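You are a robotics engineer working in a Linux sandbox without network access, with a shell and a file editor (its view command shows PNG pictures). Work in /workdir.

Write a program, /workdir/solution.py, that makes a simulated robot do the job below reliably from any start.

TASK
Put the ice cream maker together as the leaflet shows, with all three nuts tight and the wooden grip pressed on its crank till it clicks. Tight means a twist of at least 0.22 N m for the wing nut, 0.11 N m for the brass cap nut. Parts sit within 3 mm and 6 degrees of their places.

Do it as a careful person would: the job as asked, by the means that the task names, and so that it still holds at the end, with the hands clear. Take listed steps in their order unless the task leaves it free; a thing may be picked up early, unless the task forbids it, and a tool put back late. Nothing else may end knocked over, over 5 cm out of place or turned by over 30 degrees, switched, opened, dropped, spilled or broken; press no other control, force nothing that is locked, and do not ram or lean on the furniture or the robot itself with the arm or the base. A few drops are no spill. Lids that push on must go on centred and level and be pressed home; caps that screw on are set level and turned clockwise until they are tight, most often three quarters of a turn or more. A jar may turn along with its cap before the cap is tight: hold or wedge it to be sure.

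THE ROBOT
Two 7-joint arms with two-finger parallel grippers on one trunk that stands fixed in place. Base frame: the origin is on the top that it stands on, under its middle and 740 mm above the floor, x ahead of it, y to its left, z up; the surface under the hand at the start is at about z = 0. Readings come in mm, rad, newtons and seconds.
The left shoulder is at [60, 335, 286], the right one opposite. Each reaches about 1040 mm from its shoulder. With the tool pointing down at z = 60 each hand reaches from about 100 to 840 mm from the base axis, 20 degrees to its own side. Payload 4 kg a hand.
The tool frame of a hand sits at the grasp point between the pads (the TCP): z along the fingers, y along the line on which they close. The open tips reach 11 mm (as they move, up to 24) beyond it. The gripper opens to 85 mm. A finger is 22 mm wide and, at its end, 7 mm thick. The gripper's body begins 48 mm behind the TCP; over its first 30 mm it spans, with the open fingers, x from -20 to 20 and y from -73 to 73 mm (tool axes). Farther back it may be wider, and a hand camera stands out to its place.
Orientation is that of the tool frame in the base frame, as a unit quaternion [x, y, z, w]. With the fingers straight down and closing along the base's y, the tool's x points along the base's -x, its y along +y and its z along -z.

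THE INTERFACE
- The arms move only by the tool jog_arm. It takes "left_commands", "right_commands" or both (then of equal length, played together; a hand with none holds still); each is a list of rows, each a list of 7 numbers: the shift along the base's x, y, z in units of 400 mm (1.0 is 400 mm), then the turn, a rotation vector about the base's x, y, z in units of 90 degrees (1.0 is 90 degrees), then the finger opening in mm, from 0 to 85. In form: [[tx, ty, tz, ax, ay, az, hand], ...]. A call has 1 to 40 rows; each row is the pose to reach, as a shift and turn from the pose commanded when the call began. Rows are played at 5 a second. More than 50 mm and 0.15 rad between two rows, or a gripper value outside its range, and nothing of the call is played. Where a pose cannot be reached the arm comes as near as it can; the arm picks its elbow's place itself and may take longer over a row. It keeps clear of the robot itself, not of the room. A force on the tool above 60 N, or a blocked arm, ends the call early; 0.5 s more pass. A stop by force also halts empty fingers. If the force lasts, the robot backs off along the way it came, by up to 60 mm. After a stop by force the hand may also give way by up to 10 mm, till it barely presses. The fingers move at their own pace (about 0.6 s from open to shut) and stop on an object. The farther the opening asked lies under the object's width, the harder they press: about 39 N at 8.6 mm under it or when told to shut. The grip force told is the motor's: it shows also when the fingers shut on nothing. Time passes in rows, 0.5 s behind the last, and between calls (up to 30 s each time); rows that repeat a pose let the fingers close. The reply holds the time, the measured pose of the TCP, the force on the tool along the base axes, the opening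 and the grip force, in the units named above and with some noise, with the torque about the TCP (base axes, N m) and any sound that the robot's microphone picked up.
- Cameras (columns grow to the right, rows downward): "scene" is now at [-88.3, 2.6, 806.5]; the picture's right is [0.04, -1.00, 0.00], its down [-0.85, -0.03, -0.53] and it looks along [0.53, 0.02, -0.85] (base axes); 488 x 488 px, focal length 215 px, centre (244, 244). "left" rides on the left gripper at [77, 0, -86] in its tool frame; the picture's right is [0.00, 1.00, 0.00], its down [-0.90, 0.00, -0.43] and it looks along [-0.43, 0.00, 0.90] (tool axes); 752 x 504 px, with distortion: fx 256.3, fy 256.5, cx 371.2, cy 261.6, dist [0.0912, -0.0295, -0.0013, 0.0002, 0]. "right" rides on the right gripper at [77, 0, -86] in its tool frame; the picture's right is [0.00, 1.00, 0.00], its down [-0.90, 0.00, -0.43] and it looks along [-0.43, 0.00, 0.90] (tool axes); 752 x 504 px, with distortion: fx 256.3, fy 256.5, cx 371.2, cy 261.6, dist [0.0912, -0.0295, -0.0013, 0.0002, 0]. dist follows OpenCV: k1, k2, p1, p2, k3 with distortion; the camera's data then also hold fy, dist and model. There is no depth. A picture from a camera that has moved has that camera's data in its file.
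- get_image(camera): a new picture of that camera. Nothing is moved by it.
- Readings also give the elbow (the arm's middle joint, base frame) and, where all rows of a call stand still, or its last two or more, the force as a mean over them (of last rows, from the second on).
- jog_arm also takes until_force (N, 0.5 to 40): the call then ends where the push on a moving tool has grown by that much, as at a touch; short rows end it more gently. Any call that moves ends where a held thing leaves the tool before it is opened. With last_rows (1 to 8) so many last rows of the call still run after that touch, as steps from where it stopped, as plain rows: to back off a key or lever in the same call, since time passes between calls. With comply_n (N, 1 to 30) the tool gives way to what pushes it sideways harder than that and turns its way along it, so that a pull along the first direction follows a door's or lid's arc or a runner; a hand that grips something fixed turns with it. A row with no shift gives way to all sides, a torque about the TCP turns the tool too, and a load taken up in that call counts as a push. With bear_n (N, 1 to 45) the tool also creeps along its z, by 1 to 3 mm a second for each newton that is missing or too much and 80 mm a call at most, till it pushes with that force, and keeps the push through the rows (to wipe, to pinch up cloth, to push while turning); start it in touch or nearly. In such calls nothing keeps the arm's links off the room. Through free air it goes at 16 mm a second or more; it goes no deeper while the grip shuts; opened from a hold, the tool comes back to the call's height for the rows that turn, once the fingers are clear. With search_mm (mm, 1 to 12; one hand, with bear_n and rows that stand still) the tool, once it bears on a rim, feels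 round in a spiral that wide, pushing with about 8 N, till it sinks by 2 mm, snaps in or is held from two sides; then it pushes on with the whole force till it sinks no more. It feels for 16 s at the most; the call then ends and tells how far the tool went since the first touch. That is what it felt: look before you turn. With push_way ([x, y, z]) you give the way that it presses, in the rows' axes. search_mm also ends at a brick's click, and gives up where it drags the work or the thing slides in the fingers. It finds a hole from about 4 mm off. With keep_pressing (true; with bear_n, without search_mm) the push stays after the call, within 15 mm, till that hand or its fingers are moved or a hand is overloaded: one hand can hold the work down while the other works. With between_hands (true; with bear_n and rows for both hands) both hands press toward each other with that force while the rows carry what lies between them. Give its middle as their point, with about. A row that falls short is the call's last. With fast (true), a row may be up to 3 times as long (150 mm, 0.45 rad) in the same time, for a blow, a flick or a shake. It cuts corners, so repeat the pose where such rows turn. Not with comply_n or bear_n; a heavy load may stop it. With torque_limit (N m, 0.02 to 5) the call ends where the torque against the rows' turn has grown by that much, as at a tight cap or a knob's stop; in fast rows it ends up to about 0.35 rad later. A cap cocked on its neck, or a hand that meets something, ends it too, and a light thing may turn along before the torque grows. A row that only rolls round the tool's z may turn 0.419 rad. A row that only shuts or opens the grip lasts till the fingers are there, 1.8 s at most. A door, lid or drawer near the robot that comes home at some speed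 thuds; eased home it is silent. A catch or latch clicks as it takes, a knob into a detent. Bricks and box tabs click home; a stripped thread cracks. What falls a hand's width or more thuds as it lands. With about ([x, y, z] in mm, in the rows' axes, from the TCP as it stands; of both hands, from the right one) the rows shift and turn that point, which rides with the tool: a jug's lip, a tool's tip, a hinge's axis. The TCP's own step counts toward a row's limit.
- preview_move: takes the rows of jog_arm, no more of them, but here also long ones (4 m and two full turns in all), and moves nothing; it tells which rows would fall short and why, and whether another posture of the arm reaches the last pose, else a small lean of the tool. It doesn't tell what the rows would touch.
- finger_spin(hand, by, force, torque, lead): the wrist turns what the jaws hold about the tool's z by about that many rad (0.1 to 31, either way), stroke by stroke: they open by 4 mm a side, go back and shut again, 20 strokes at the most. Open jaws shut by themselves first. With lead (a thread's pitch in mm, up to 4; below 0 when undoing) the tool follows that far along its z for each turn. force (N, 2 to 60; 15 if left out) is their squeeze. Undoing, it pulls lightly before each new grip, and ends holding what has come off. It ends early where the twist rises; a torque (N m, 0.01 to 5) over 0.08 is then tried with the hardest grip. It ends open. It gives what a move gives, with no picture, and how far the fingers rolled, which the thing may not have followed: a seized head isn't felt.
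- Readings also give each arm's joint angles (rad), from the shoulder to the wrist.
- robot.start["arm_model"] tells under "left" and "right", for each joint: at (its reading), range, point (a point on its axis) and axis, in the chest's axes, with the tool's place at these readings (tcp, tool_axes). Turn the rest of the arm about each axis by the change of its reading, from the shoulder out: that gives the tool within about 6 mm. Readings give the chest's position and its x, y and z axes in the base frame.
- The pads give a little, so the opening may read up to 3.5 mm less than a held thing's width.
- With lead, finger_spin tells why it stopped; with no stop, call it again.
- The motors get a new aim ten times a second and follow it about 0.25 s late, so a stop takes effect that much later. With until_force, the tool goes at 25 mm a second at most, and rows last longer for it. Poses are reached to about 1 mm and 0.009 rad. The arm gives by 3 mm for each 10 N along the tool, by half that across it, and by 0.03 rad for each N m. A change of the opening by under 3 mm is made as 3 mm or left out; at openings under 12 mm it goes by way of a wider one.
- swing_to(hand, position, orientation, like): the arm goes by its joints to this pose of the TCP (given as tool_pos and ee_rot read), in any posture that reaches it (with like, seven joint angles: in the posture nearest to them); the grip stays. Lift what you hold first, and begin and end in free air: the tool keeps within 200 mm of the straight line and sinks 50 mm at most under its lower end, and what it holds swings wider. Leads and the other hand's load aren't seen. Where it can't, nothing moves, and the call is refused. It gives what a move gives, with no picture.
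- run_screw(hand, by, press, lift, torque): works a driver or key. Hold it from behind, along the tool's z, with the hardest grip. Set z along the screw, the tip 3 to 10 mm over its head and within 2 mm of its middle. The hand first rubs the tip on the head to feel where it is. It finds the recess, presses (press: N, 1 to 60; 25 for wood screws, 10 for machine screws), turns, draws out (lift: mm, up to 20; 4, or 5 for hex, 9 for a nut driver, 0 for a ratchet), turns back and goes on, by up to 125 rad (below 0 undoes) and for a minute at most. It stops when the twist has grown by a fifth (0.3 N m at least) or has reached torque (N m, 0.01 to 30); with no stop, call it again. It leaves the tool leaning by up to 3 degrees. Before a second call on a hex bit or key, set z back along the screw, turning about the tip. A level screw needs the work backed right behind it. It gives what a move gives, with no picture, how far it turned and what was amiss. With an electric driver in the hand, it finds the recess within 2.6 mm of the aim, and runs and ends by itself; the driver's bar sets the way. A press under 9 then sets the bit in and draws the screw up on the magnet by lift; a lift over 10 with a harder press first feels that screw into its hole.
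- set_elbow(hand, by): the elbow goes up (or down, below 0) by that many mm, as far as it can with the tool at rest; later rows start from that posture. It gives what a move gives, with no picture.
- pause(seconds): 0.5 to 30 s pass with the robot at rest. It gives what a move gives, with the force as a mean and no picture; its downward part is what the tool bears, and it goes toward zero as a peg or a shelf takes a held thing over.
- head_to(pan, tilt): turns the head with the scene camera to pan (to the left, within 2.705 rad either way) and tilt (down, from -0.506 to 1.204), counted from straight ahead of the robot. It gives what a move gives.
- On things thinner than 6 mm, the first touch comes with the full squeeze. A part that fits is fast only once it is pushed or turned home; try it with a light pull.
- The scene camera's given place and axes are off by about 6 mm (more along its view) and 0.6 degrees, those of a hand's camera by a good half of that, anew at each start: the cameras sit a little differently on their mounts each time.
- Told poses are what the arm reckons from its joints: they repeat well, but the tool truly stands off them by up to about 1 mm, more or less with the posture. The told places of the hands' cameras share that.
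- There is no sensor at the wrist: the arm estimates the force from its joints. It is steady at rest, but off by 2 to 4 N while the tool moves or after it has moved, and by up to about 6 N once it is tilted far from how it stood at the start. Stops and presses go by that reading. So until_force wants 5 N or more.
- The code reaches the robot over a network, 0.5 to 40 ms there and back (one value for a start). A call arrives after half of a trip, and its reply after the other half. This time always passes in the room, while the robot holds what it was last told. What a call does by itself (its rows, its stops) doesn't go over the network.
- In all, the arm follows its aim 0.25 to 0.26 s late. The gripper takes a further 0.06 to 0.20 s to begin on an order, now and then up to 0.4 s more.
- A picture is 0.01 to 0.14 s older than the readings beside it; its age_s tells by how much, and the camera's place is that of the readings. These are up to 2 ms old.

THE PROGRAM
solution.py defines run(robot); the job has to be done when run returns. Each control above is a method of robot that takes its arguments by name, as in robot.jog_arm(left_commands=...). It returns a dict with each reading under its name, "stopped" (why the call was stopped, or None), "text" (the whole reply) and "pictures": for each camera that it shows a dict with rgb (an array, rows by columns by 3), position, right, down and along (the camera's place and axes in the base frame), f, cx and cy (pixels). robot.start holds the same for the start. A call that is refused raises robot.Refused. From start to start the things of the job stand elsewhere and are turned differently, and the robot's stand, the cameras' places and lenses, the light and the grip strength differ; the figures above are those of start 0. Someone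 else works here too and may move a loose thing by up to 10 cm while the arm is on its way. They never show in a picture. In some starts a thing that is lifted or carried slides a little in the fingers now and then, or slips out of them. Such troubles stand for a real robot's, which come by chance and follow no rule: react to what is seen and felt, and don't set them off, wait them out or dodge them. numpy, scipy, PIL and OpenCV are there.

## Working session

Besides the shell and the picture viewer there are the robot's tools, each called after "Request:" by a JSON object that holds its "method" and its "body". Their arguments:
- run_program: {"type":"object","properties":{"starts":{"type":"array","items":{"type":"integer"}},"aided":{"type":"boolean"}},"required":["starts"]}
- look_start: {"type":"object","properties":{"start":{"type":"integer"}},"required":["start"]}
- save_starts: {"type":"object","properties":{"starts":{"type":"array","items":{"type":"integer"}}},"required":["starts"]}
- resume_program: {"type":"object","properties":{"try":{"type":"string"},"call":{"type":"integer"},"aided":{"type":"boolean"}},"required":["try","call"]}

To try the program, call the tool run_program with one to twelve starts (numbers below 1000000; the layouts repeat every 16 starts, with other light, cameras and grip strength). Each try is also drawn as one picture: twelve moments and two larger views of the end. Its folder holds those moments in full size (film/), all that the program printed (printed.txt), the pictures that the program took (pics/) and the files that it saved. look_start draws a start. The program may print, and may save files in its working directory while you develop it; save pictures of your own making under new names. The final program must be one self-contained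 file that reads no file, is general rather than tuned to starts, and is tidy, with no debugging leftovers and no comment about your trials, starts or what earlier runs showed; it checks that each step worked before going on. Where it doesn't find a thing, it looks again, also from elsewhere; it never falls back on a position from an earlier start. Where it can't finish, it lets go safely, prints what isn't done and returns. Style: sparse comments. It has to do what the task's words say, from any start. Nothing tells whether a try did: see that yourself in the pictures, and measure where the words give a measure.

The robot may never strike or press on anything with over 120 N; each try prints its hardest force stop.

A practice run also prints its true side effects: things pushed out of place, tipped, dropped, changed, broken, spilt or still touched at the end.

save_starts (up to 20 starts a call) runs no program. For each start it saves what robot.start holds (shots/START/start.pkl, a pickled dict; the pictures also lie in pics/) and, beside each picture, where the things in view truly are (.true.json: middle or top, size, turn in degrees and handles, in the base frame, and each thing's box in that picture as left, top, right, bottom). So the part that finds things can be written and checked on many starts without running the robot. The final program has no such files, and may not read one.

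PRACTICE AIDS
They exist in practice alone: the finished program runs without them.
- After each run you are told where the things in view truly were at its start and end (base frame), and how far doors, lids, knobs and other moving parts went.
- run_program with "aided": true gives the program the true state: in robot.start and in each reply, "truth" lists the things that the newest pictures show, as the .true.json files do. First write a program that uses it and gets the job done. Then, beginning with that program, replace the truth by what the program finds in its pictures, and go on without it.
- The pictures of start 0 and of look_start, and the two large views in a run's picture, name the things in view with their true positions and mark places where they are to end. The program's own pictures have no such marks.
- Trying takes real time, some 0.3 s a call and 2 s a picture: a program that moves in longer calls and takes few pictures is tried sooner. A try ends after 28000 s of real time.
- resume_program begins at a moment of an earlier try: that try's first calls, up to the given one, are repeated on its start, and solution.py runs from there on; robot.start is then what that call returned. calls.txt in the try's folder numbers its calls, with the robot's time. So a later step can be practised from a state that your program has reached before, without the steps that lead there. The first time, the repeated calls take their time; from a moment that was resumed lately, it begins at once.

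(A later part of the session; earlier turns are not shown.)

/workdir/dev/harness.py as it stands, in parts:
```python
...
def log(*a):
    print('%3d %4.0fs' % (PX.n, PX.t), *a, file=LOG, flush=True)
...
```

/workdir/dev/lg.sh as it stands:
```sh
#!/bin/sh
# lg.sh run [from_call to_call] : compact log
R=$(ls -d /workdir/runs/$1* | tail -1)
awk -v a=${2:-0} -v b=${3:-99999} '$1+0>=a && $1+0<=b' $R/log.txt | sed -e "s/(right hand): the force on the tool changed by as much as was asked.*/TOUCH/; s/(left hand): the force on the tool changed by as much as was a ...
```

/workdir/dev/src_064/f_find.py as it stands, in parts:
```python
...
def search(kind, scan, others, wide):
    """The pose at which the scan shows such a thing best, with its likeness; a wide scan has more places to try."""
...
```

```bash
cd /workdir && X='free ->|until_force.: 10|close_in|locate' W=150 sh dev/lg.sh 065_start262 472 1003 | sed 's/F \[[^]]*\] Mz [^ ]* //; s/jog_arm //' | cut -c1-140 | awk '/uf7/{printf "%s ", $5 $6 $7; next} {print}' | head -70
```

```text
[462.8,-111.2,237.4] 476 924s feed TROUBLE the wing nut does not go in
476 924s !!!!! TROUBLE the wing nut does not go in
479 926s check_hold -> . wing nut pinch at [ 2.4 -0.1 18.4] axis [ 0.063 0.011 -0.998] w 16.5 sup 0.82 
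481 931s r {} [527.5, -165.7, 174.4] w 0.0 row 8 (right hand): the held thing left the tool; the commanded pose is n
481 931s bring TROUBLE the right hand did not get there (stopped in row 8 (right hand): the held thing left the tool; the commanded pose is 
481 931s free TROUBLE the right hand did not get there (stopped in row 8 (right hand): the held thing left the tool; the commanded pose is n
484 933s check_hold TROUBLE the wing nut slipped out of the fingers
484 933s free TROUBLE the wing nut slipped out of the fingers
489 949s study pail -> [1] [380.9 -30.5 0. ] yaw -46.4 like 0.84 
492 963s study pail -> [2] [380.7 -30.7 0. ] yaw -46.4 like 0.85 0.85 
492 963s find_pail -> None [380.2 -30.9 0. ] yaw -46.6 
515 1005s survey -> [7] (7.8s)
519 1020s study wing nut -> [1] [ 514. -155.6 8. ] yaw 147.0 like 0.85 
524 1030s study wing nut -> [2] [ 514. -155.7 8. ] yaw 147.1 like 0.85 0.80 (1.7s)
524 1030s plan wing nut -> [5] right cost 5.3 lean 15/0 pinch [ 0. 0. 17.] w38 at [ 0. 0. 18.6] [ 575. -210. 8.] yaw 180.0 
534 1048s r uf8 [510.4, -159.4, 42.3] w 58.3 
538 1052s check_hold -> . wing nut pinch at [ 0.2 -0.1 18.7] axis [ 0.257 0.004 -0.966] w 38.9 sup 0.89 
538 1052s pick wing nut -> True 
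539 1054s bring -> [ 575. -210. 8.] yaw 180.0 LOW q [ 0. 0.7 -0.1 1.6 -0.3 0.8 1.7] 
541 1055s check_hold -> . wing nut pinch at [ 0.3 -0.1 18.7] axis [ 0.257 0.007 -0.966] w 38.9 sup 0.88 
543 1059s r uf8 [574.5, -215.2, 53.1] w 38.9 
544 1061s r uf6 [575.7, -215.3, 42.5] w 38.9 
551 1070s study wing nut -> [1] [ 574.7 -210. 8. ] yaw -179.9 like 0.86 
555 1080s study wing nut -> [2] [ 575.1 -209.9 8. ] yaw 179.3 like 0.83 0.87 (1.5s)
555 1080s plan wing nut -> [5] right cost 0.0 lean 0/0 pinch [0. 0. 9.] w17 at [ 0. 0. 18.3] final 
560 1096s study wing nut -> () [ 575.1 -209.9 8. ] yaw 179.3 like 0.82 0.87 0.00 (4.4s)
560 1096s pick wing nut -> False (4.7s)
565 1115s study wing nut -> [1] [ 623.4 -251.9 8. ] yaw -155.6 like 0.52 
569 1121s study wing nut -> [2] [ 623.3 -251.9 8. ] yaw -169.1 like 0.86 0.80 
569 1121s plan wing nut -> [5] right cost 1.3 lean 0/-0 pinch [0. 0. 9.] w17 at [ 0. 0. 18.3] final 
579 1140s r uf8 [623.6, -252.1, 35.2] w 36.5 
583 1143s check_hold -> . wing nut pinch at [ 0. 0. 18.2] axis [-0.002 0. -1. ] w 16.5 sup 0.87 
583 1143s pick wing nut -> True 
583 1143s ROUTE right wing nut [84, 254, 312, 262] 0.1s
586 1153s bring -> [ 457.7 -109.6 200.1] z[ 0.001 -0. 1. ] yaw -31.3 LOW q [ 0.5 0.4 0. 1.5 -0. 1.2 -1. ] 
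589 1155s check_hold -> . wing nut pinch at [ 0.8 -0. 18.2] axis [-0.002 -0.005 -1. ] w 16.5 sup 0.80 
589 1155s find_pail -> None [380.3 -30.4 0. ] yaw -46.4 
589 1155s pin_top -> . [ 456.9 -109.9 207. ] from [0.8 0.2 0. ] eye [ 0.7 0.5 142.3] 
[456.5,-110.8,235.1] 596 1164s check_hold -> . wing nut pinch at [ 1. -0.1 18.2] axis [-0.003 -0.006 -1. ] w 16.5 sup 0.82 
[456.7,-110.8,235.7] [454.1,-109.2,237.1] [456.7,-109.0,236.9] 613 1183s check_hold -> . wing nut pinch at [ 1. -0.2 18.2] axis [-0.008 -0.01 -1. ] w 16.5 sup 0.78 
[456.7,-111.7,230.4] [455.2,-108.6,237.1] [456.3,-111.2,234.9] 632 1204s check_hold -> . wing nut pinch at [ 1.1 -0.1 18.2] axis [-0.012 -0.015 -1. ] w 16.5 sup 0.82 
[458.0,-109.4,237.0] [458.2,-108.3,236.9] [456.6,-107.7,237.2] 650 1223s check_hold -> . wing nut pinch at [ 1.2 -0.1 18.2] axis [-0.015 -0.02 -1. ] w 16.5 sup 0.79 
[454.5,-107.3,236.9] [454.3,-108.7,237.2] [453.6,-109.9,237.0] 669 1242s check_hold -> . wing nut pinch at [ 1.2 -0.1 18.2] axis [-0.017 -0.023 -1. ] w 16.5 sup 0.80 
[453.8,-111.0,236.9] [456.2,-112.6,230.5] [456.2,-112.4,232.4] 686 1262s check_hold -> . wing nut pinch at [ 2.2 -0.1 18.2] axis [-0.017 -0.025 -1. ] w 16.8 sup 0.79 
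[457.0,-111.5,237.7] 691 1268s feed TROUBLE the wing nut does not go in
691 1268s !!!!! TROUBLE the wing nut does not go in
694 1270s check_hold -> . wing nut pinch at [ 2.4 -0. 18.3] axis [-0.013 -0.026 -1. ] w 16.8 sup 0.73 
696 1276s bring -> [ 575. -210. 8.] yaw 0.0 LOW q [ 0.2 0.8 -0.1 1.5 0. 0.9 -0.2] 
698 1277s check_hold -> . wing nut pinch at [ 2.6 0. 18.3] axis [-0.015 -0.025 -1. ] w 16.8 sup 0.79 
700 1280s r uf8 [572.5, -210.6, 44.6] w 16.8 
701 1282s r uf6 [573.2, -210.7, 39.8] w 16.5 row 8 TOUCH
707 1299s study pail -> [1] [380.7 -31. 0. ] yaw -46.7 like 0.89 
710 1312s study pail -> [2] [380.9 -30.2 0.1] z[-0.001 -0.001 1. ] yaw -46.8 like 0.89 0.75 
710 1312s find_pail -> None [380.1 -28.3 0. ] yaw -46.8 
714 1321s study wing nut -> [1] [ 573.2 -209.1 8.2] z[ 0.01 -0.018 1. ] yaw 0.3 like 0.87 
719 1333s study wing nut -> [2] [ 573.3 -208.9 8. ] yaw 0.2 like 0.81 0.81 (1.6s)
719 1333s plan wing nut -> [5] right cost 1.2 lean 0/0 pinch [0. 0. 9.] w17 at [ 0. 0. 18.3] final 
729 1362s r uf8 [572.6, -210.0, 35.1] w 36.8 
733 1366s check_hold -> . wing nut pinch at [ 0.4 0.1 18. ] axis [ 0.006 0.003 -1. ] w 16.8 sup 0.84 
733 1366s pick wing nut -> True 
733 1366s ROUTE right wing nut [85, 255, 313, 263] 0.1s
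736 1373s bring -> [ 455.3 -108.6 200.6] yaw -46.8 LOW q [ 0.5 0.4 -0.1 1.5 0. 1.2 1.8] 
739 1375s check_hold -> . wing nut pinch at [ 1.7 0. 18. ] axis [ 0.003 -0.002 -1. ] w 16.5 sup 0.79 
739 1375s find_pail -> None [379.2 -31.7 0. ] yaw -46.3 
739 1375s pin_top -> . [ 454.9 -111.3 207. ] from [-0.2 0. 0. ] eye [ 0.5 1.8 143.9] 
[455.5,-111.7,230.6] 748 1386s check_hold -> . wing nut pinch at [ 2.4 0. 18. ] axis [ 0.003 -0.001 -1. ] w 16.5 sup 0.81 
[457.9,-112.7,237.0] [455.2,-113.4,230.6] [457.8,-112.2,237.2] 766 1406s check_hold -> . wing nut pinch at [ 2.7 0. 18. ] axis [ 0.005 -0. -1. ] w 16.5 sup 0.80 
[455.0,-113.9,230.9] [456.5,-112.3,237.5] [457.4,-114.4,237.5] 782 1423s check_hold -> . wing nut pinch at [ 2.8 -0. 18.1] axis [ 0.002 -0. -1. ] w 16.5 sup 0.81 
[458.6,-113.4,237.5] [458.4,-112.0,237.4] [457.4,-110.8,237.4] 798 1440s check_hold -> . wing nut pinch at [ 2.9 -0. 18.1] axis [ 0.001 0.003 -1. ] w 16.5 sup 0.83 
[456.5,-111.5,237.4] [454.5,-113.5,235.6] [454.8,-114.0,234.7] 816 1459s check_hold -> . wing nut pinch at [ 2.8 -0.1 22. ] axis [-0.005 0.007 -1. ] w 16.5 sup 0.83 
```

```bash
cd /workdir && cat > dev/tfeed.py <<'E'
import re, glob, collections, numpy as np
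D = collections.defaultdict(list)
for run in sorted(glob.glob('/workdir/runs/0[56]*_start*/log.txt')):
    step = None; stops = []
    for l in open(run):
        l = re.sub(r'\[ +', '[', re.sub(' +', ' ', l))
        m = re.search(r'===== (\d+)', l)
        if m: step = int(m[1]); stops = []
        m = re.search(r"jog_arm . \{'until_force': 7\} \[\S+ \S+ ([\d.]+)\]", l)
        if m: stops.append((float(m[1]), 'changed by' in l))
        m = re.search(r'feed -> \[\S+ \S+ ([\d.]+) ?\].* held at \[\S+ \S+ ([\d.]+) ?\]', l)
        if m and stops:
            h = float(m[2]) - float(m[1])
            if stops[-1][1] or h < 5: D[step].append((round(h, 1), stops[-1][1], [round(z - stops[-1][0], 1) for z, _ in stops[:-1]], run.split('/')[3]))
            stops = []
        if 'TROUBLE' in l: stops = []
for k, v in sorted(D.items()):
    hs = np.array([x[0] for x in v]); print(k, 'n', len(v), 'pct', np.percentile(hs, [0, 10, 50, 90, 100]).round(1), 'no touch', sum(not x[1] for x in v), 'retries', [(x[0], x[2]) for x in v if x[2]])
E
python3 dev/tfeed.py | cut -c1-900
```

```text
1 n 47 pct [-2.2 -0.6 -0.2  0.1  0.7] no touch 20 retries [(0.1, [-0.1]), (-0.1, [4.0]), (-0.3, [4.0]), (-0.3, [5.2]), (-0.1, [4.8, 5.3, 4.9])]
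2 n 45 pct [-1.2 -0.4  0.1  0.8  1.2] no touch 12 retries []
3 n 44 pct [0.3 0.4 0.7 1.2 1.7] no touch 35 retries []
4 n 44 pct [-1.2 -0.2  0.4  0.9  2.1] no touch 4 retries [(0.5, [24.1, 12.5, 2.5, 12.7]), (1.2, [0.5, 25.4, 0.5, 15.7])]
5 n 40 pct [-1.  -0.3  0.   0.5  2.4] no touch 12 retries [(-0.3, [4.5, 4.7]), (2.4, [4.6, 5.3]), (0.2, [4.8, 5.2]), (0.1, [4.4, 4.6])]
6 n 40 pct [-0.9 -0.4 -0.1  0.9  2. ] no touch 9 retries [(0.4, [4.8, 5.2, 6.3, 6.0]), (-0.1, [4.9]), (0.1, [4.8, 6.3, 4.4, 6.0]), (0.4, [-0.3]), (0.0, [5.5, 6.5]), (1.5, [4.9, 5.2]), (0.2, [0.0, 6.3, 4.5, 4.5, 5.1])]
7 n 40 pct [-2.  -0.5 -0.2  0.2  1.5] no touch 18 retries [(-0.1, [10.5, 11.7, 10.0, 11.9])]
8 n 40 pct [-1.3 -0.1  0.2  0.6  1.9] no touch 15 retries [(1.3, [4.2, 4.7]), (0.0, [4.6])]
9 n 36 pct [-0.7  0.8  1.2  1.6  2. ] no touch 29 retries []
```

```bash
cd /workdir && awk '/===== 8/,/===== 9/' runs/065_start269/log.txt | sed 's/  */ /g; s/(.*hand): the force on the tool changed.*/TOUCH/; s/{.by.*lead.: [0-9.]*}//; s/the twist at the wrist rose to the torque asked for/TWIST/' | cut -c1-200 | grep -v "until_force': 10\|free ->" | tail -42
```

```text
575 1380s check_hold -> . cap nut pinch at [ 0.2 0. 18. ] axis [ 0.002 0.003 -1. ] w 24.1 sup 0.86 
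575 1380s pick cap nut -> True 
575 1380s ROUTE right cap nut [77, 297, 335, 285] 0.1s
578 1391s bring -> [ 378.2 -103.4 222. ] z[0. 0. 1.] yaw -137.3 LOW q [ 0.6 0.2 0. 1.7 -0. 1.2 -2.5] 
581 1392s check_hold -> . cap nut pinch at [ 0.1 0. 18. ] axis [ 0.009 0.004 -1. ] w 24.1 sup 0.88 
581 1392s locate frame -> True [ 377.4 -102.9 181.3] z[-0.002 -0. 1. ] yaw -47.3 sup 0.89 like 0.88 
581 1392s find_pail -> None [ 377.4 -102.9 0. ] z[0. 0. 1.] yaw -47.3 
581 1392s pin_top -> . [ 377.4 -102.2 226.5] from [0. 0.8 0. ] eye [ 0.2 -1.4 144.4] 
587 1403s jog_arm r {'until_force': 7} [378.3, -101.9, 250.2] F [0.0, 1.3, -1.6] Mz 0.13 w 24.1 row 15 TOUCH
587 1403s feed -> [ 377.4 -102.2 222. ] z[0. 0. 1.] yaw -137.3 held at [ 378. -102.1 222.2] z[0.005 0.001 1. ] yaw -137.1 
591 1407s locate cap nut -> True [ 377.7 -102.2 222. ] z[ 0. -0. 1.] yaw -137.1 sup 0.84 like 0.62 
591 1407s bracing -> [3] left [30. 75.] 
595 1410s locate cap nut -> True [ 377.5 -102.3 222. ] z[ 0. -0. 1.] yaw -137.1 sup 0.87 like 0.69 
597 1414s jog_arm r {'until_force': 8} [377.6, -102.1, 250.3] F [1.3, 1.3, -2.3] Mz 0.04 w 46.8 
602 1428s locate crank -> True [ 376.4 -104.3 204. ] z[0.053 0.046 0.998] yaw 40.8 sup 0.68 like 0.55 
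602 1428s locate_crank -> True 
605 1433s jog_arm l {'until_force': 8} [431.7, -46.4, 233.2] F [-4.1, 1.7, 4.4] Mz 0.22 w 29.5 
609 1494s finger_spin r  [379.0, -102.3, 256.7] F [-0.4, 0.8, -2.0] Mz -0.06 w 36.7 [ 0.7 0.2 0.1 1.7 -0. 1.2 -2.5] {'fingers rolled': 12.566, 'strokes': 5}
611 1551s finger_spin r  [378.2, -101.2, 253.4] F [-1.1, 0.7, -1.4] Mz 0.14 w 35.6 [ 0.7 0.3 0.1 1.7 -0. 1.1 -2.5] {'fingers rolled': 12.566, 'strokes': 5}
613 1609s finger_spin r  [378.6, -101.0, 245.1] F [0.1, -0.2, -2.9] Mz 0.1 w 36.4 [ 0.7 0.3 0.1 1.8 -0. 1.1 -2.5] {'fingers rolled': 12.566, 'strokes': 5}
615 1667s finger_spin r  [378.5, -101.1, 242.0] F [-0.6, 0.7, -2.2] Mz 0.06 w 35.6 [ 0.8 0.3 0.2 1.8 -0. 1.1 -2.5] {'fingers rolled': 12.566, 'strokes': 5}
617 1725s finger_spin r  [378.6, -101.3, 244.1] F [0.7, 0.9, -2.5] Mz 0.08 w 36.0 [ 0.8 0.3 0.2 1.8 -0. 1.1 -2.5] {'fingers rolled': 12.566, 'strokes': 5}
617 1725s screw TROUBLE the cap nut turns without getting tight
617 1725s !!!!! TROUBLE the cap nut turns without getting tight
628 1760s study pail -> [1] [ 378.3 -100.9 0. ] z[-0. -0. 1.] yaw -47.3 like 0.90 
631 1766s study pail -> [2] [ 378. -100.9 0.2] z[ 0.002 -0.001 1. ] yaw -47.3 like 0.90 0.84 
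631 1766s locate frame -> True [ 378. -101.8 181.5] z[-0.001 -0.002 1. ] yaw -47.3 sup 0.86 like 0.80 
631 1766s find_pail -> None [ 378. -101.8 0. ] z[0. 0. 1.] yaw -47.3 
631 1766s bracing -> [3] left [30. 75.] 
636 1776s locate cap nut -> True [ 379.7 -101.4 216. ] z[ 0. -0. 1.] yaw -137.0 sup 0.87 like 0.64 
638 1780s jog_arm r {'until_force': 8} [380.1, -101.5, 243.3] F [0.4, 0.0, -1.8] Mz 0.04 w 46.1 
643 1794s locate crank -> True [379.7 -98.8 204.1] z[-0.001 -0.002 1. ] yaw 44.5 sup 0.82 like 0.63 
643 1794s locate_crank -> True 
645 1798s jog_arm l {'until_force': 8} [427.8, -42.4, 234.1] F [-3.0, 1.2, 2.4] Mz -0.02 w 30.2 
649 1818s finger_spin r  [378.7, -100.8, 242.8] F [2.0, 0.4, -2.7] Mz 0.06 w 36.4 [ 0.7 0.3 0.1 1.8 -0. 1.1 0.9] TWIST {'fingers rolled': 2.129, 'strokes': 3}
649 1818s screw cap nut -> None 
652 1832s finger_spin r  [378.4, -101.9, 242.9] F [2.4, 0.6, -2.5] Mz 0.14 w 35.3 [ 0.7 0.3 0.1 1.8 -0. 1.1 0.7] TWIST {'fingers rolled': 0.035, 'strokes': 2}
654 1844s finger_spin r  [378.7, -101.2, 242.8] F [0.1, 0.0, -2.4] Mz -0.06 w 35.3 [ 0.7 0.3 0.1 1.8 -0. 1.1 0.6] TWIST {'fingers rolled': 0.035, 'strokes': 2}
654 1844s screw cap nut -> None 
660 1851s locate cap nut -> True [ 379. -102.5 216. ] z[ 0. -0. 1.] yaw 97.0 sup 0.87 like 0.63 
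660 1851s STATE s8 call 660
660 1851s ===== 9 pressing the grip on
```

```bash
cd /workdir && wc -l src/*.py && cat src/k_fit.py
```

```text
   112 src/a_math.py
   138 src/b_shape.py
   324 src/c_view.py
   116 src/d_arm.py
   258 src/e_parts.py
   170 src/f_find.py
   320 src/g_hand.py
   246 src/h_cell.py
   256 src/i_plan.py
   210 src/j_carry.py
   233 src/k_fit.py
   224 src/l_job.py
  2607 total


# ---------------------------------------------------------------- working on the machine

# The room that a hand takes up while it turns the cap nut.
SWEEP = Shape([lathe((28, 214), (28, 240), sides=16), lathe((28, 235), (55, 255), (55, 320), sides=16),
               lathe((103, 315), (103, 420), sides=16)])


LUG_MARKS = np.r_[grid([-124, -100, 100, 124], [-16, 16], [LUG_Z]), grid([-STUD_X, STUD_X], [-4, 4], [STUD_TOP])]
PAIL_MARKS = np.r_[LUG_MARKS, ring(100, RIM_Z, 16)]


def swings(most, step):
    return [upright(0, yaw * DEG) for yaw in range(-most, most + 1, step)]


# How far a part of the machine can be turned from its noted pose.
PLAY = {pail_kind: swings(8, 1),
        dasher_kind: [pose(R=axes(aside + (SHAFT_TOP - FOOT_Z) * EZ, EX)) for aside in spread(16, 4)],
        frame_kind: swings(8, 1), wing_kind: swings(42, 6),
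        crank_kind: [T @ pose(R=turn(droop * DEG * EY)) for T in swings(18, 2) for droop in (0, 4, 7.5)]}


def pin_top(view, point, radius, within):
    """The middle of a pin's bright round end, which lies near the point and at its height."""
    places, ways = point + spread(within, 0.25), ring(1, 0, 16)
    light = np.exp(view.tones[..., 2])
    inner, outer = (sample(light, view.project(places[:, None] + r * ways)).mean(1) for r in (radius - 0.6, radius + 0.6))
    return places[np.argmax(inner - 0.4 * outer)]


def shaft_end(view, middle, others):
    """The top of the dasher's shaft, which leans in the can: its thread is brighter and wider than the bars below."""
    places = np.r_[middle[:2], SHAFT_TOP] + spread(18, 0.5)
    downward = unit(np.r_[middle[:2], FOOT_Z] - places)
    thread = np.concatenate([(places + depth * downward)[:, None] + np.r_[ring(2.2, 0, 12), ring(1, 0, 4)]
                             for depth in (0, 4, 8)], 1)
    shown = view.shows(thread.reshape(-1, 3), others).reshape(thread.shape[:2])
    light = np.sort(np.where(shown, sample(view.tones[..., 2], view.project(thread)), -9), 1)
    return places[np.argmax(light[:, :16].mean(1))]


def round_about(step, twist=0.0):
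    """Shifts and turns with which to try again, the smallest first."""
    shifts = np.r_[[0 * EZ], ring(step, 0, 6)[[0, 3, 1, 4, 2, 5]], ring(2 * step, 0, 10)]
    return np.c_[shifts, np.outer(np.resize([0, 1, -1, 2, -2], len(shifts)) * twist, EZ)]


def centred(T, point):
    return pose([*point[:2], T[2, 3]], T)


class Fitter(Carrier):
    """Brings parts to the machine, feeds them in and checks on them."""

    def sight(self, hand, X):
        """Moves so that the camera looks down on these points of the machine past the held part."""
        A, obstacles = hand.tool, self.obstacles()
        ahead = unit((A @ hand.mount)[:3, 2] * [1, 1, 0])
        left, options = np.cross(EZ, ahead), []
        for along, across, rise, dip in grid([0, 35, -35, -75, -130, -200, -280], [0, -45, 45, -75, 75], [0, 50], [0, 0.5]):
            T = turned(A, dip * left, A[:3, 3])
            over = (X.mean(0) - apply(T, hand.mount[:3, 3])) * [1, 1, 0]
            T = shifted(T, over + along * ahead + across * left + rise * EZ)
            view = hand.view_from(T)
            shown = view.shows(X, [(hand.held.kind.shape, T @ hand.hold)]) & view.inside(view.project(X), 25)
            options.append((gap(A, T)[0] / 1000 + 3 * dip + between(view.eye - X.mean(0), EZ) - 3 * shown.mean(), T))
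        for _, T in sorted(options, key=lambda option: option[0]):
            q = hand.arm.follow(hand.q, T)
            if q is not None and hand.line_clear(A, T, obstacles) and hand.links_clear(q, obstacles):
                hand.line(T)
                break
        view = self.check_hold(hand)
        self.find_pail(view)
        return view

    def find_pail(self, view):
        before = self.pail.T
        if not self.follow(self.pail, [view]) and not self.seek(self.pail, [view], self.pail.middle):
            raise Trouble("the pail is not where it was")
        self.settle(self.pail, [view])
        # Only the lugs tell the pail's heading.
        if view.shows(apply(self.pail.T, LUG_MARKS), self.occluders(self.pail)).mean() < 0.25:
            self.shift(self.pail, pose(self.pail.T[:3, 3], before))
        elif not self.frame.built_in:
            self.locate(self.pail, view)
        if self.frame.built_in and self.locate(self.frame, view):
            seen = self.frame.T
            self.shift(self.pail, upright(seen[:3, 3] * [1, 1, 0], heading(seen[:3, 0])))
            self.frame.T = seen

    def locate(self, thing, view):
        """Fits a built-in part, whose height is known, to the view; tells whether it shows there."""
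        shape, others = thing.kind.shape, self.occluders(thing)
        starts = thing.T @ PLAY.get(thing.kind, [np.eye(4)])
        T = max((slide(shape, start, [view], spread(4, 0.6), others, 0.7) for start in starts), key=lambda fit: fit[0])[1]
        T = refine(shape, T, [view], near(T, np.array([1, 1, 0.1]), np.array([0.003, 0.003, 0.04])), others, (2, 1.5))
        if support(shape, T, [view], others) < SEEN:
            return False
        self.shift(thing, T)
        return True

    def present(self, thing, marks):
        """Brings the part over its seat and looks at the marks, which are counted from under the seat.

        Gives the hand, the seat and the view.
        """
        hand, rise = self.fetch(thing), SEATS[thing.kind].rise
        for _ in range(3):
            before, hold = self.pail.T, hand.hold
            goal = self.bring(hand, self.seats(thing), rise)
            view = self.sight(hand, apply(centred(before, goal[:3, 3]), marks))
            far, angle = gap(before, self.pail.T)
            if not hand.sure:
                raise Trouble(f"the {thing.kind.name} is not to be made out in the fingers")
            if far + STUD_X * angle < 12 and gap(hold, hand.hold)[1] < 6 * DEG:
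                return hand, self.pail.T @ inverse(before) @ goal, view
        raise Trouble("things do not stay in their places")

    def feed(self, hand, goal, start, end, tries, step=1.5):
        """Lowers the held part from start to end above the goal, trying round about while it is stopped short."""
        over = up(goal, max(start, hand.part[2, 3] - goal[2, 3]))
        if gap(over, hand.part)[0] > 4:
            hand.move(over @ inverse(hand.hold), step=25)
        for count, offset in enumerate(tries):
            aim = moved_by(goal, offset)
            if count % 3 == 1:
                self.check_hold(hand)
            hand.ease(up(aim, start) @ inverse(hand.hold))
            hand.move(up(aim, start) @ inverse(hand.hold), step=15, within=1)
            hand.line(up(aim, end - 3) @ inverse(hand.hold), step=step, rest=2, until_force=7)
            self.feel_hold(hand)
            height = hand.part[2, 3] - goal[2, 3]
            if height < end + 2.5:
                return aim
            hand.line(up(hand.tool, start - height), step=8)
        raise Trouble(f"the {hand.held.kind.name} does not go in")

    def release(self, hand, goal):
        """Lets go of a part that is in its seat, and sees that it stays there."""
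        thing, T = hand.held, hand.part
        self.let_go(hand)
        thing.T, thing.built_in = thing.kind.twin(centred(goal, T[:3, 3]), T), True
        self.confirm(thing, hand.look())

    def confirm(self, thing, view):
        views = [view]
        while not self.locate(thing, views[-1]):
            if len(views) == 3:
                thing.T, thing.built_in = None, False
                raise Trouble(f"the {thing.kind.name} is not in its place")
            views.append(self.look_at(thing, views))
            self.find_pail(views[-1])

    def hover(self, thing, height, opening, hands, any_yaw=True):
        """Brings a hand over a built-in part; gives the hand and its pose with the TCP at that height on the part."""
        def above(yaw):
            return tool_down(apply(thing.T, height * EZ), heading(thing.T[:3, 0]) + yaw)

        options = []
        for hand, yaw in itertools.product(hands, np.arange(0, 360, 30 if any_yaw else 180) * DEG):
            cost = hand.arm.postures(above(yaw))[1]
            if len(cost) and is_clear(*carried(hand_balls(opening), above(yaw)), self.obstacles(thing)):
                options.append((cost[0] + np.dot(gap(above(yaw), hand.tool), [0.003, 0.2]), hand, yaw))
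        for _, hand, yaw in sorted(options, key=lambda option: option[0]):
            hand.other.park()
            if hand.reach(up(above(yaw), STAND_OFF)):
                hand.jaws(opening)
                self.confirm(thing, hand.look())
                if gap(up(above(yaw), STAND_OFF), hand.tool)[0] > 12:
                    return self.hover(thing, height, opening, hands, any_yaw)
                return hand, above(yaw)
        raise Trouble(f"no way to get at the {thing.kind.name}")

    def straddle(self, nut, hands):
        """Lowers open fingers round a nut on its thread."""
        pinch = nut.kind.pinches[0]
        hand, tool = self.hover(nut, pinch.point[2] - pinch.depth + tip_reach(pinch.width), 46, hands, not nut.kind.folds)
        hand.move(up(tool, 28), within=1.5)
        if hand.line(tool, step=3, rest=2, until_force=8):
            raise Trouble(f"the fingers do not get round the {nut.kind.name}")
        return hand

    def screw(self, hand, nut, enough=3):
        """Turns the straddled nut until the twist has stopped it so often, or twice with next to no turn."""
        thread, stops, rolled = THREADS[nut.kind], 0, 0.0
        height = hand.tool[2, 3] - nut.T[2, 3]
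        while stops < min(enough, 2 + (rolled > 0.2)):
            if nut.T[2, 3] < thread.home - 3 * thread.pitch:
                nut.T = up(nut.T, thread.home - nut.T[2, 3])
                raise Trouble(f"the {nut.kind.name} turns without getting tight")
            # Round wings, the fingers go back wide open and by just half a turn.
            if nut.kind.folds and hand.roll_room < 2.4:
                hand.jaws(50)
                hand.roll(-np.pi)
            stroke = min(hand.roll_room - 0.9, np.pi) if nut.kind.folds else 4 * np.pi
            place = [*nut.T[:2, 3], max(nut.T[2, 3], thread.home) + height]
            hand.move(tool_down(place, heading(-hand.tool[:3, 0])), within=1.5)
            rolled, stopped = hand.spin(by=stroke, force=thread.squeeze, torque=thread.torque, lead=thread.pitch)
            nut.T = up(nut.T @ upright(0, -rolled), -thread.pitch * rolled / (2 * np.pi))
            stops = stops + 1 if stopped else 0
        if nut.T[2, 3] > thread.home + 2 * thread.pitch:
            raise Trouble(f"the {nut.kind.name} is stuck above its seat")
        nut.T = up(nut.T, thread.home - nut.T[2, 3])

    def locate_crank(self, view):
        """Notes the crank as level, for it droops only till the cap nut clamps it."""
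        found = self.locate(self.crank, view)
        self.crank.T = upright(apply(self.pail.T, CRANK_Z * EZ), heading(self.crank.T[:3, 0]))
        return found

    def cage(self, aside, lean):
        """The tool's pose with the crank's pin between its fingers, which come from outside."""
        pin = apply(self.crank.T, [PIN_X, 0, PIN_TOP - 10])
        return back(tool_down(pin, heading(-self.crank.T[:3, 0]) + aside, lean), 15)

    def bracing(self):
        """How to hold the crank while the other hand is over the cap nut: hand, angles and posture."""
        obstacles = self.obstacles(self.crank)
        options = []
        for hand, angles in itertools.product(self.hands, grid(np.arange(-60, 61, 15) * DEG, np.array([55, 65, 75]) * DEG)):
            T = self.cage(*angles)
            strain = (hand.arm.strain(T[None, :3, 3], T[None, :3, 2])
                      + hand.other.arm.strain(self.cap.T[None, :3, 3], -EZ[None]))
            options.append((strain[0] + angles[0] ** 2 + 2 * hand.outward * T[1, 2], hand, angles, T))
        for cost, hand, angles, T in sorted(options, key=lambda option: option[0]):
            balls = carried(hand_balls(30), [T, back(T, 40)])
            if np.isfinite(cost) and is_clear(*balls, [*obstacles, (SWEEP, self.pail.T)], 3):
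                found = hand.posture_for(T, obstacles, ([back(T, STAND_OFF)],))
                if found:
                    return hand, angles, found[1]
        raise Trouble("no way to hold the crank")
```

```bash
cd /workdir && cat src/l_job.py
```

```text
# ---------------------------------------------------------------- the job

class Job(Fitter):
    """The leaflet's steps."""

    label_side = 1

    def take_stock(self):
        for hand in self.hands:
            hand.move(up(hand.tool, max(365 - hand.tool[2, 3], 0)), within=12)
        # A part that a first survey has missed is looked for again when its turn comes.
        wanted = [self.pail, self.leaflet] if self.calibrated else [t for t in self.things if t not in self.boards]
        views = self.survey(wanted) + self.examine(self.pail)
        label = np.array([(30 * np.sin(a), 93 * np.cos(a / 3), z) for a, z in grid([-0.8, 0, 0.8], [65, 80, 95])])
        sides, plain = [self.pail.T, self.pail.T @ upright(0, np.pi)], []
        for T in sides:
            X = apply(T, label)
            shown = [sample(view.colour("pail"), view.project(X[view.shows(X, self.occluders(self.pail))]))
                     for view in views if unit(view.eye - X.mean(0)) @ T[:3, 1] > 0.15]
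            plain.append(np.mean(np.concatenate([[0.5], *shown])))
        # The crank has to be held from outside, so it goes on facing away from the robot, and to the label afterwards.
        self.pail.T = max(sides, key=lambda T: T[0, 1])
        self.label_side = np.sign(sides[np.argmin(plain)][:3, 1] @ self.pail.T[:3, 1])

    def centre_dasher(self, within):
        self.dasher.T = upright([*within.middle[:2], FOOT_Z], heading(self.dasher.T[:3, 0]))

    def put_can(self):
        hand, goal, _ = self.present(self.can, PAIL_MARKS)
        self.release(hand, self.feed(hand, goal, 20, 0, round_about(1.5)))

    def put_dasher(self):
        hand, goal, view = self.present(self.dasher, PAIL_MARKS)
        self.locate(self.can, view)
        goal = centred(goal, self.can.middle)
        self.feed(hand, goal, 145, 115, round_about(2.5), step=3)
        self.feed(hand, goal, 115, 20, round_about(1.5)[:1], step=5)
        self.release(hand, self.feed(hand, goal, 18, 0, round_about(1.5)))
        self.centre_dasher(self.can)

    def put_lid(self):
        hand, goal, view = self.present(self.lid, np.r_[ring(15, SHAFT_TOP, 8), ring(55, RIM_Z, 12)])
        self.locate(self.can, view)
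        self.centre_dasher(self.can)
        shaft_top = shaft_end(view, self.can.middle, [(LID, hand.part)])
        self.feed(hand, centred(goal, shaft_top), 80, 48, round_about(2.2)[:7], step=2)
        goal = centred(goal, self.can.middle)
        self.feed(hand, goal, 14, 2, round_about(1.2))
        hand.press(18)
        if hand.part[2, 3] > LID_Z + 4:
            raise Trouble("the lid does not go home")
        self.release(hand, goal)
        self.centre_dasher(self.lid)

    def put_frame(self):
        hand, goal, view = self.present(self.frame, LUG_MARKS)
        self.locate(self.lid, view)
        self.feed(hand, centred(goal, self.lid.middle), 52, 41, round_about(1.5))
        self.release(hand, self.feed(hand, goal, 39, 0, round_about(0.8, 0.3 * DEG)))

    def put_nut(self, nut):
        top, radius = (STUD_TOP, STUD_END) if nut.kind is wing_kind else (SHAFT_TOP, SHAFT_END)
        hand, goal, view = self.present(nut, ring(20, top, 12))
        goal = centred(goal, pin_top(view, np.r_[goal[:2, 3], top], radius, 4))
        self.release(hand, self.feed(hand, goal, 11, 0, round_about(1.0), step=1))

    def fit_wing_nut(self, nut):
        if not nut.built_in:
            self.put_nut(nut)
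        hand = self.straddle(nut, self.hands)
        self.screw(hand, nut)
        hand.withdraw(50)
        self.confirm(nut, hand.look())

    def put_crank(self):
        hand, goal, view = self.present(self.crank, ring(20, CRANK_Z, 12))
        goal = centred(goal, pin_top(view, apply(self.pail.T, SHAFT_TOP * EZ), SHAFT_END, 4))
        self.feed(hand, self.feed(hand, goal, 28, 19, round_about(1.2)), 16, 0, round_about(0.6, 11 * DEG))
        hand.move(turned(hand.tool, rotvec_of(goal @ inverse(hand.part)) * EZ, hand.part[:3, 3]), within=1)
        self.release(hand, goal)
        self.crank.T = upright(goal[:3, 3], heading(self.crank.T[:3, 0]))

    def fit_cap(self):
        if not self.cap.built_in:
            self.put_nut(self.cap)
        holder, angles, posture = self.bracing()
        hand = self.straddle(self.cap, [holder.other])
        holder.jaws(30)
        holder.travel(posture)
        self.locate_crank(holder.look())
        holder.move(back(self.cage(*angles), 30), within=1.5)
        if holder.line(self.cage(*angles), step=4, rest=2, until_force=8):
            raise Trouble("the fingers do not get round the crank's pin")
        holder.jaws(0)
        if holder.width < 4:
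            raise Trouble("the crank's pin is not between the fingers")
        # Held level and pulled, the crank keeps the shaft's square in the middle of its play till the nut clamps it.
        droop = min(2.5 * (self.cap.T[2, 3] - THREADS[cap_kind].home), 8)
        grasp, self.crank.T = inverse(self.crank.T) @ holder.tool, self.seats(self.crank)[0]
        holder.line(self.crank.T @ shifted(grasp, [4, 0, droop]), step=3, rest=2)
        self.screw(hand, self.cap, enough=1)
        holder.jaws(15)
        self.screw(hand, self.cap)
        hand.withdraw(50)
        holder.withdraw(30)
        self.confirm(self.cap, hand.look())

    def put_grip(self):
        hand, goal, view = self.present(self.grip, ring(25, CRANK_Z + PIN_TOP, 12))
        if not self.locate(self.crank, view):
            raise Trouble("the crank is not to be seen")
        goal = centred(goal, pin_top(view, apply(self.crank.T, [PIN_X, 0, PIN_TOP]), PIN_END, 3))
        self.release(hand, self.feed(hand, goal, 34, 1.5, round_about(1.2), step=1.2))

    def fit_grip(self):
        if not self.grip.built_in:
            self.sounds = ""
            self.put_grip()
        hand, tool = self.hover(self.grip, GRIP.points[:, 2].max() + tip_reach(0), 0, self.hands)
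        hand.move(up(tool, 10), within=1.5)
        hand.line(up(tool, -4), step=1.5, until_force=6)
        for force in (20, 26, 33):
            hand.press(force)
            if "snap" in self.sounds or "click" in self.sounds:
                break
        else:
            raise Trouble("the grip has not clicked")
        hand.line(back(hand.tool, STAND_OFF), step=15)
        hand.jaws(60)
        self.confirm(self.grip, hand.look())

    def aim_crank(self):
        """Pushes the crank round by its grip, with loose fingers, till it points to the pail's label."""
        if not self.grip.built_in:
            self.fit_grip()
        pinch = grip_kind.pinches[0]
        height = pinch.point[2] - pinch.depth + tip_reach(pinch.width)
        for _ in range(8):
            self.grip.T = upright(self.grip.T[:3, 3], heading(self.grip.middle - self.pail.middle))
            hand, tool = self.hover(self.grip, height, 46, self.hands, any_yaw=False)
            view = hand.look()
            self.find_pail(view)
            self.confirm(self.grip, view)
            miss = wrap(heading(self.label_side * self.pail.T[:3, 1]) - heading(self.grip.middle - self.pail.middle))
            if abs(miss) < 2.5 * DEG:
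                return
            tool = centred(tool, self.grip.middle)
            hand.move(up(tool, 28), within=1.5)
            hand.ease(tool, step=3)
            hand.jaws(pinch.width + 3)
            slack = np.sign(miss) * 1.5 / PIN_X
            arc = np.linspace(0, np.clip(miss, -1.1, 1.1) + slack, 3 + int(10 * abs(miss)))[1:]
            hand.trace([turned(tool, angle * EZ, self.pail.middle) for angle in arc], rest=2, until_force=10)
            done = rotvec_of(hand.tool @ inverse(tool))[2] - slack
            for part in (self.crank, self.grip):
                part.T = turned(part.T, done * EZ, self.pail.middle)
            hand.withdraw(46)
        raise Trouble("the crank does not stay where it is turned")

    def free(self, hand, anyhow=False):
        """Gets the hand empty and out of whatever it was in."""
        if hand.held is not None:
            hand.line(up(hand.tool, 15), step=5)
            self.check_hold(hand)
            thing, T, hanging = hand.held, hand.part, [-hand.hold[2, :3]] * anyhow
            if norm((T[:3, 3] - self.pail.middle)[:2]) < 150:
                hand.line(up(hand.tool, max(260 - thing.kind.lowest(T), 0)), step=8)
            spots = [poses[np.argsort(costs)] for poses, _, costs in self.stopovers(thing, T, more=hanging)]
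            self.set_down(hand, np.concatenate(spots or [np.zeros((0, 4, 4))]))
        elif not hand.swing_clear(hand.q, hand.q, self.obstacles(), 20):
            hand.jaws(hand.width + 15)
            hand.line(back(hand.tool, 50), step=10)

    def tidy_up(self, last):
        """Frees the hands; at the last also parks them, and lowers a part that cannot be carried off."""
        for hand in self.hands:
            for attempt in range(3):
                try:
                    if last and attempt == 2 and hand.held is not None:
                        hand.line(up(hand.tool, -hand.held.kind.lowest(hand.part) - 2), step=3, until_force=7)
                        self.let_go(hand)
                    self.free(hand, anyhow=attempt > 0)
                    if last:
                        hand.park()
                    break
                except Exception as trouble:
                    print(f"Trouble in freeing the {hand.side} hand: {trouble}")

    def steps(self):
        wing_nuts = [(f"tightening wing nut {k + 1}", functools.partial(self.fit_wing_nut, nut))
                     for k, nut in enumerate(self.wing_nuts)]
        return [("finding the parts", self.take_stock), ("putting the can in", self.put_can),
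                ("putting the dasher in", self.put_dasher), ("pressing the lid on", self.put_lid),
                ("putting the frame on", self.put_frame), *wing_nuts, ("putting the crank on", self.put_crank),
                ("tightening the cap nut", self.fit_cap), ("pressing the grip on", self.fit_grip),
                ("turning the crank to the label", self.aim_crank)]

    def manage(self, name, step):
        """Tries a step a few times; tells whether it worked."""
        failures = 0
        while failures < 10:
            try:
                if failures and self.pail.T is not None:
                    self.find_pail(self.examine(self.pail)[-1])
                step()
                return True
            except Exception as trouble:
                print(f"Trouble in {name}: {trouble}")
                failures += 4 if isinstance(trouble, Lost) else 1
                self.tidy_up(last=False)
        return False

    def assemble(self):
        steps = self.steps()
        while steps and self.manage(*steps[0]):
            steps.pop(0)
        self.tidy_up(last=True)
        print("Not done: " + ", ".join(name for name, _ in steps) if steps else "The ice cream maker is put together.")


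def run(robot):
    Job(robot).assemble()
```

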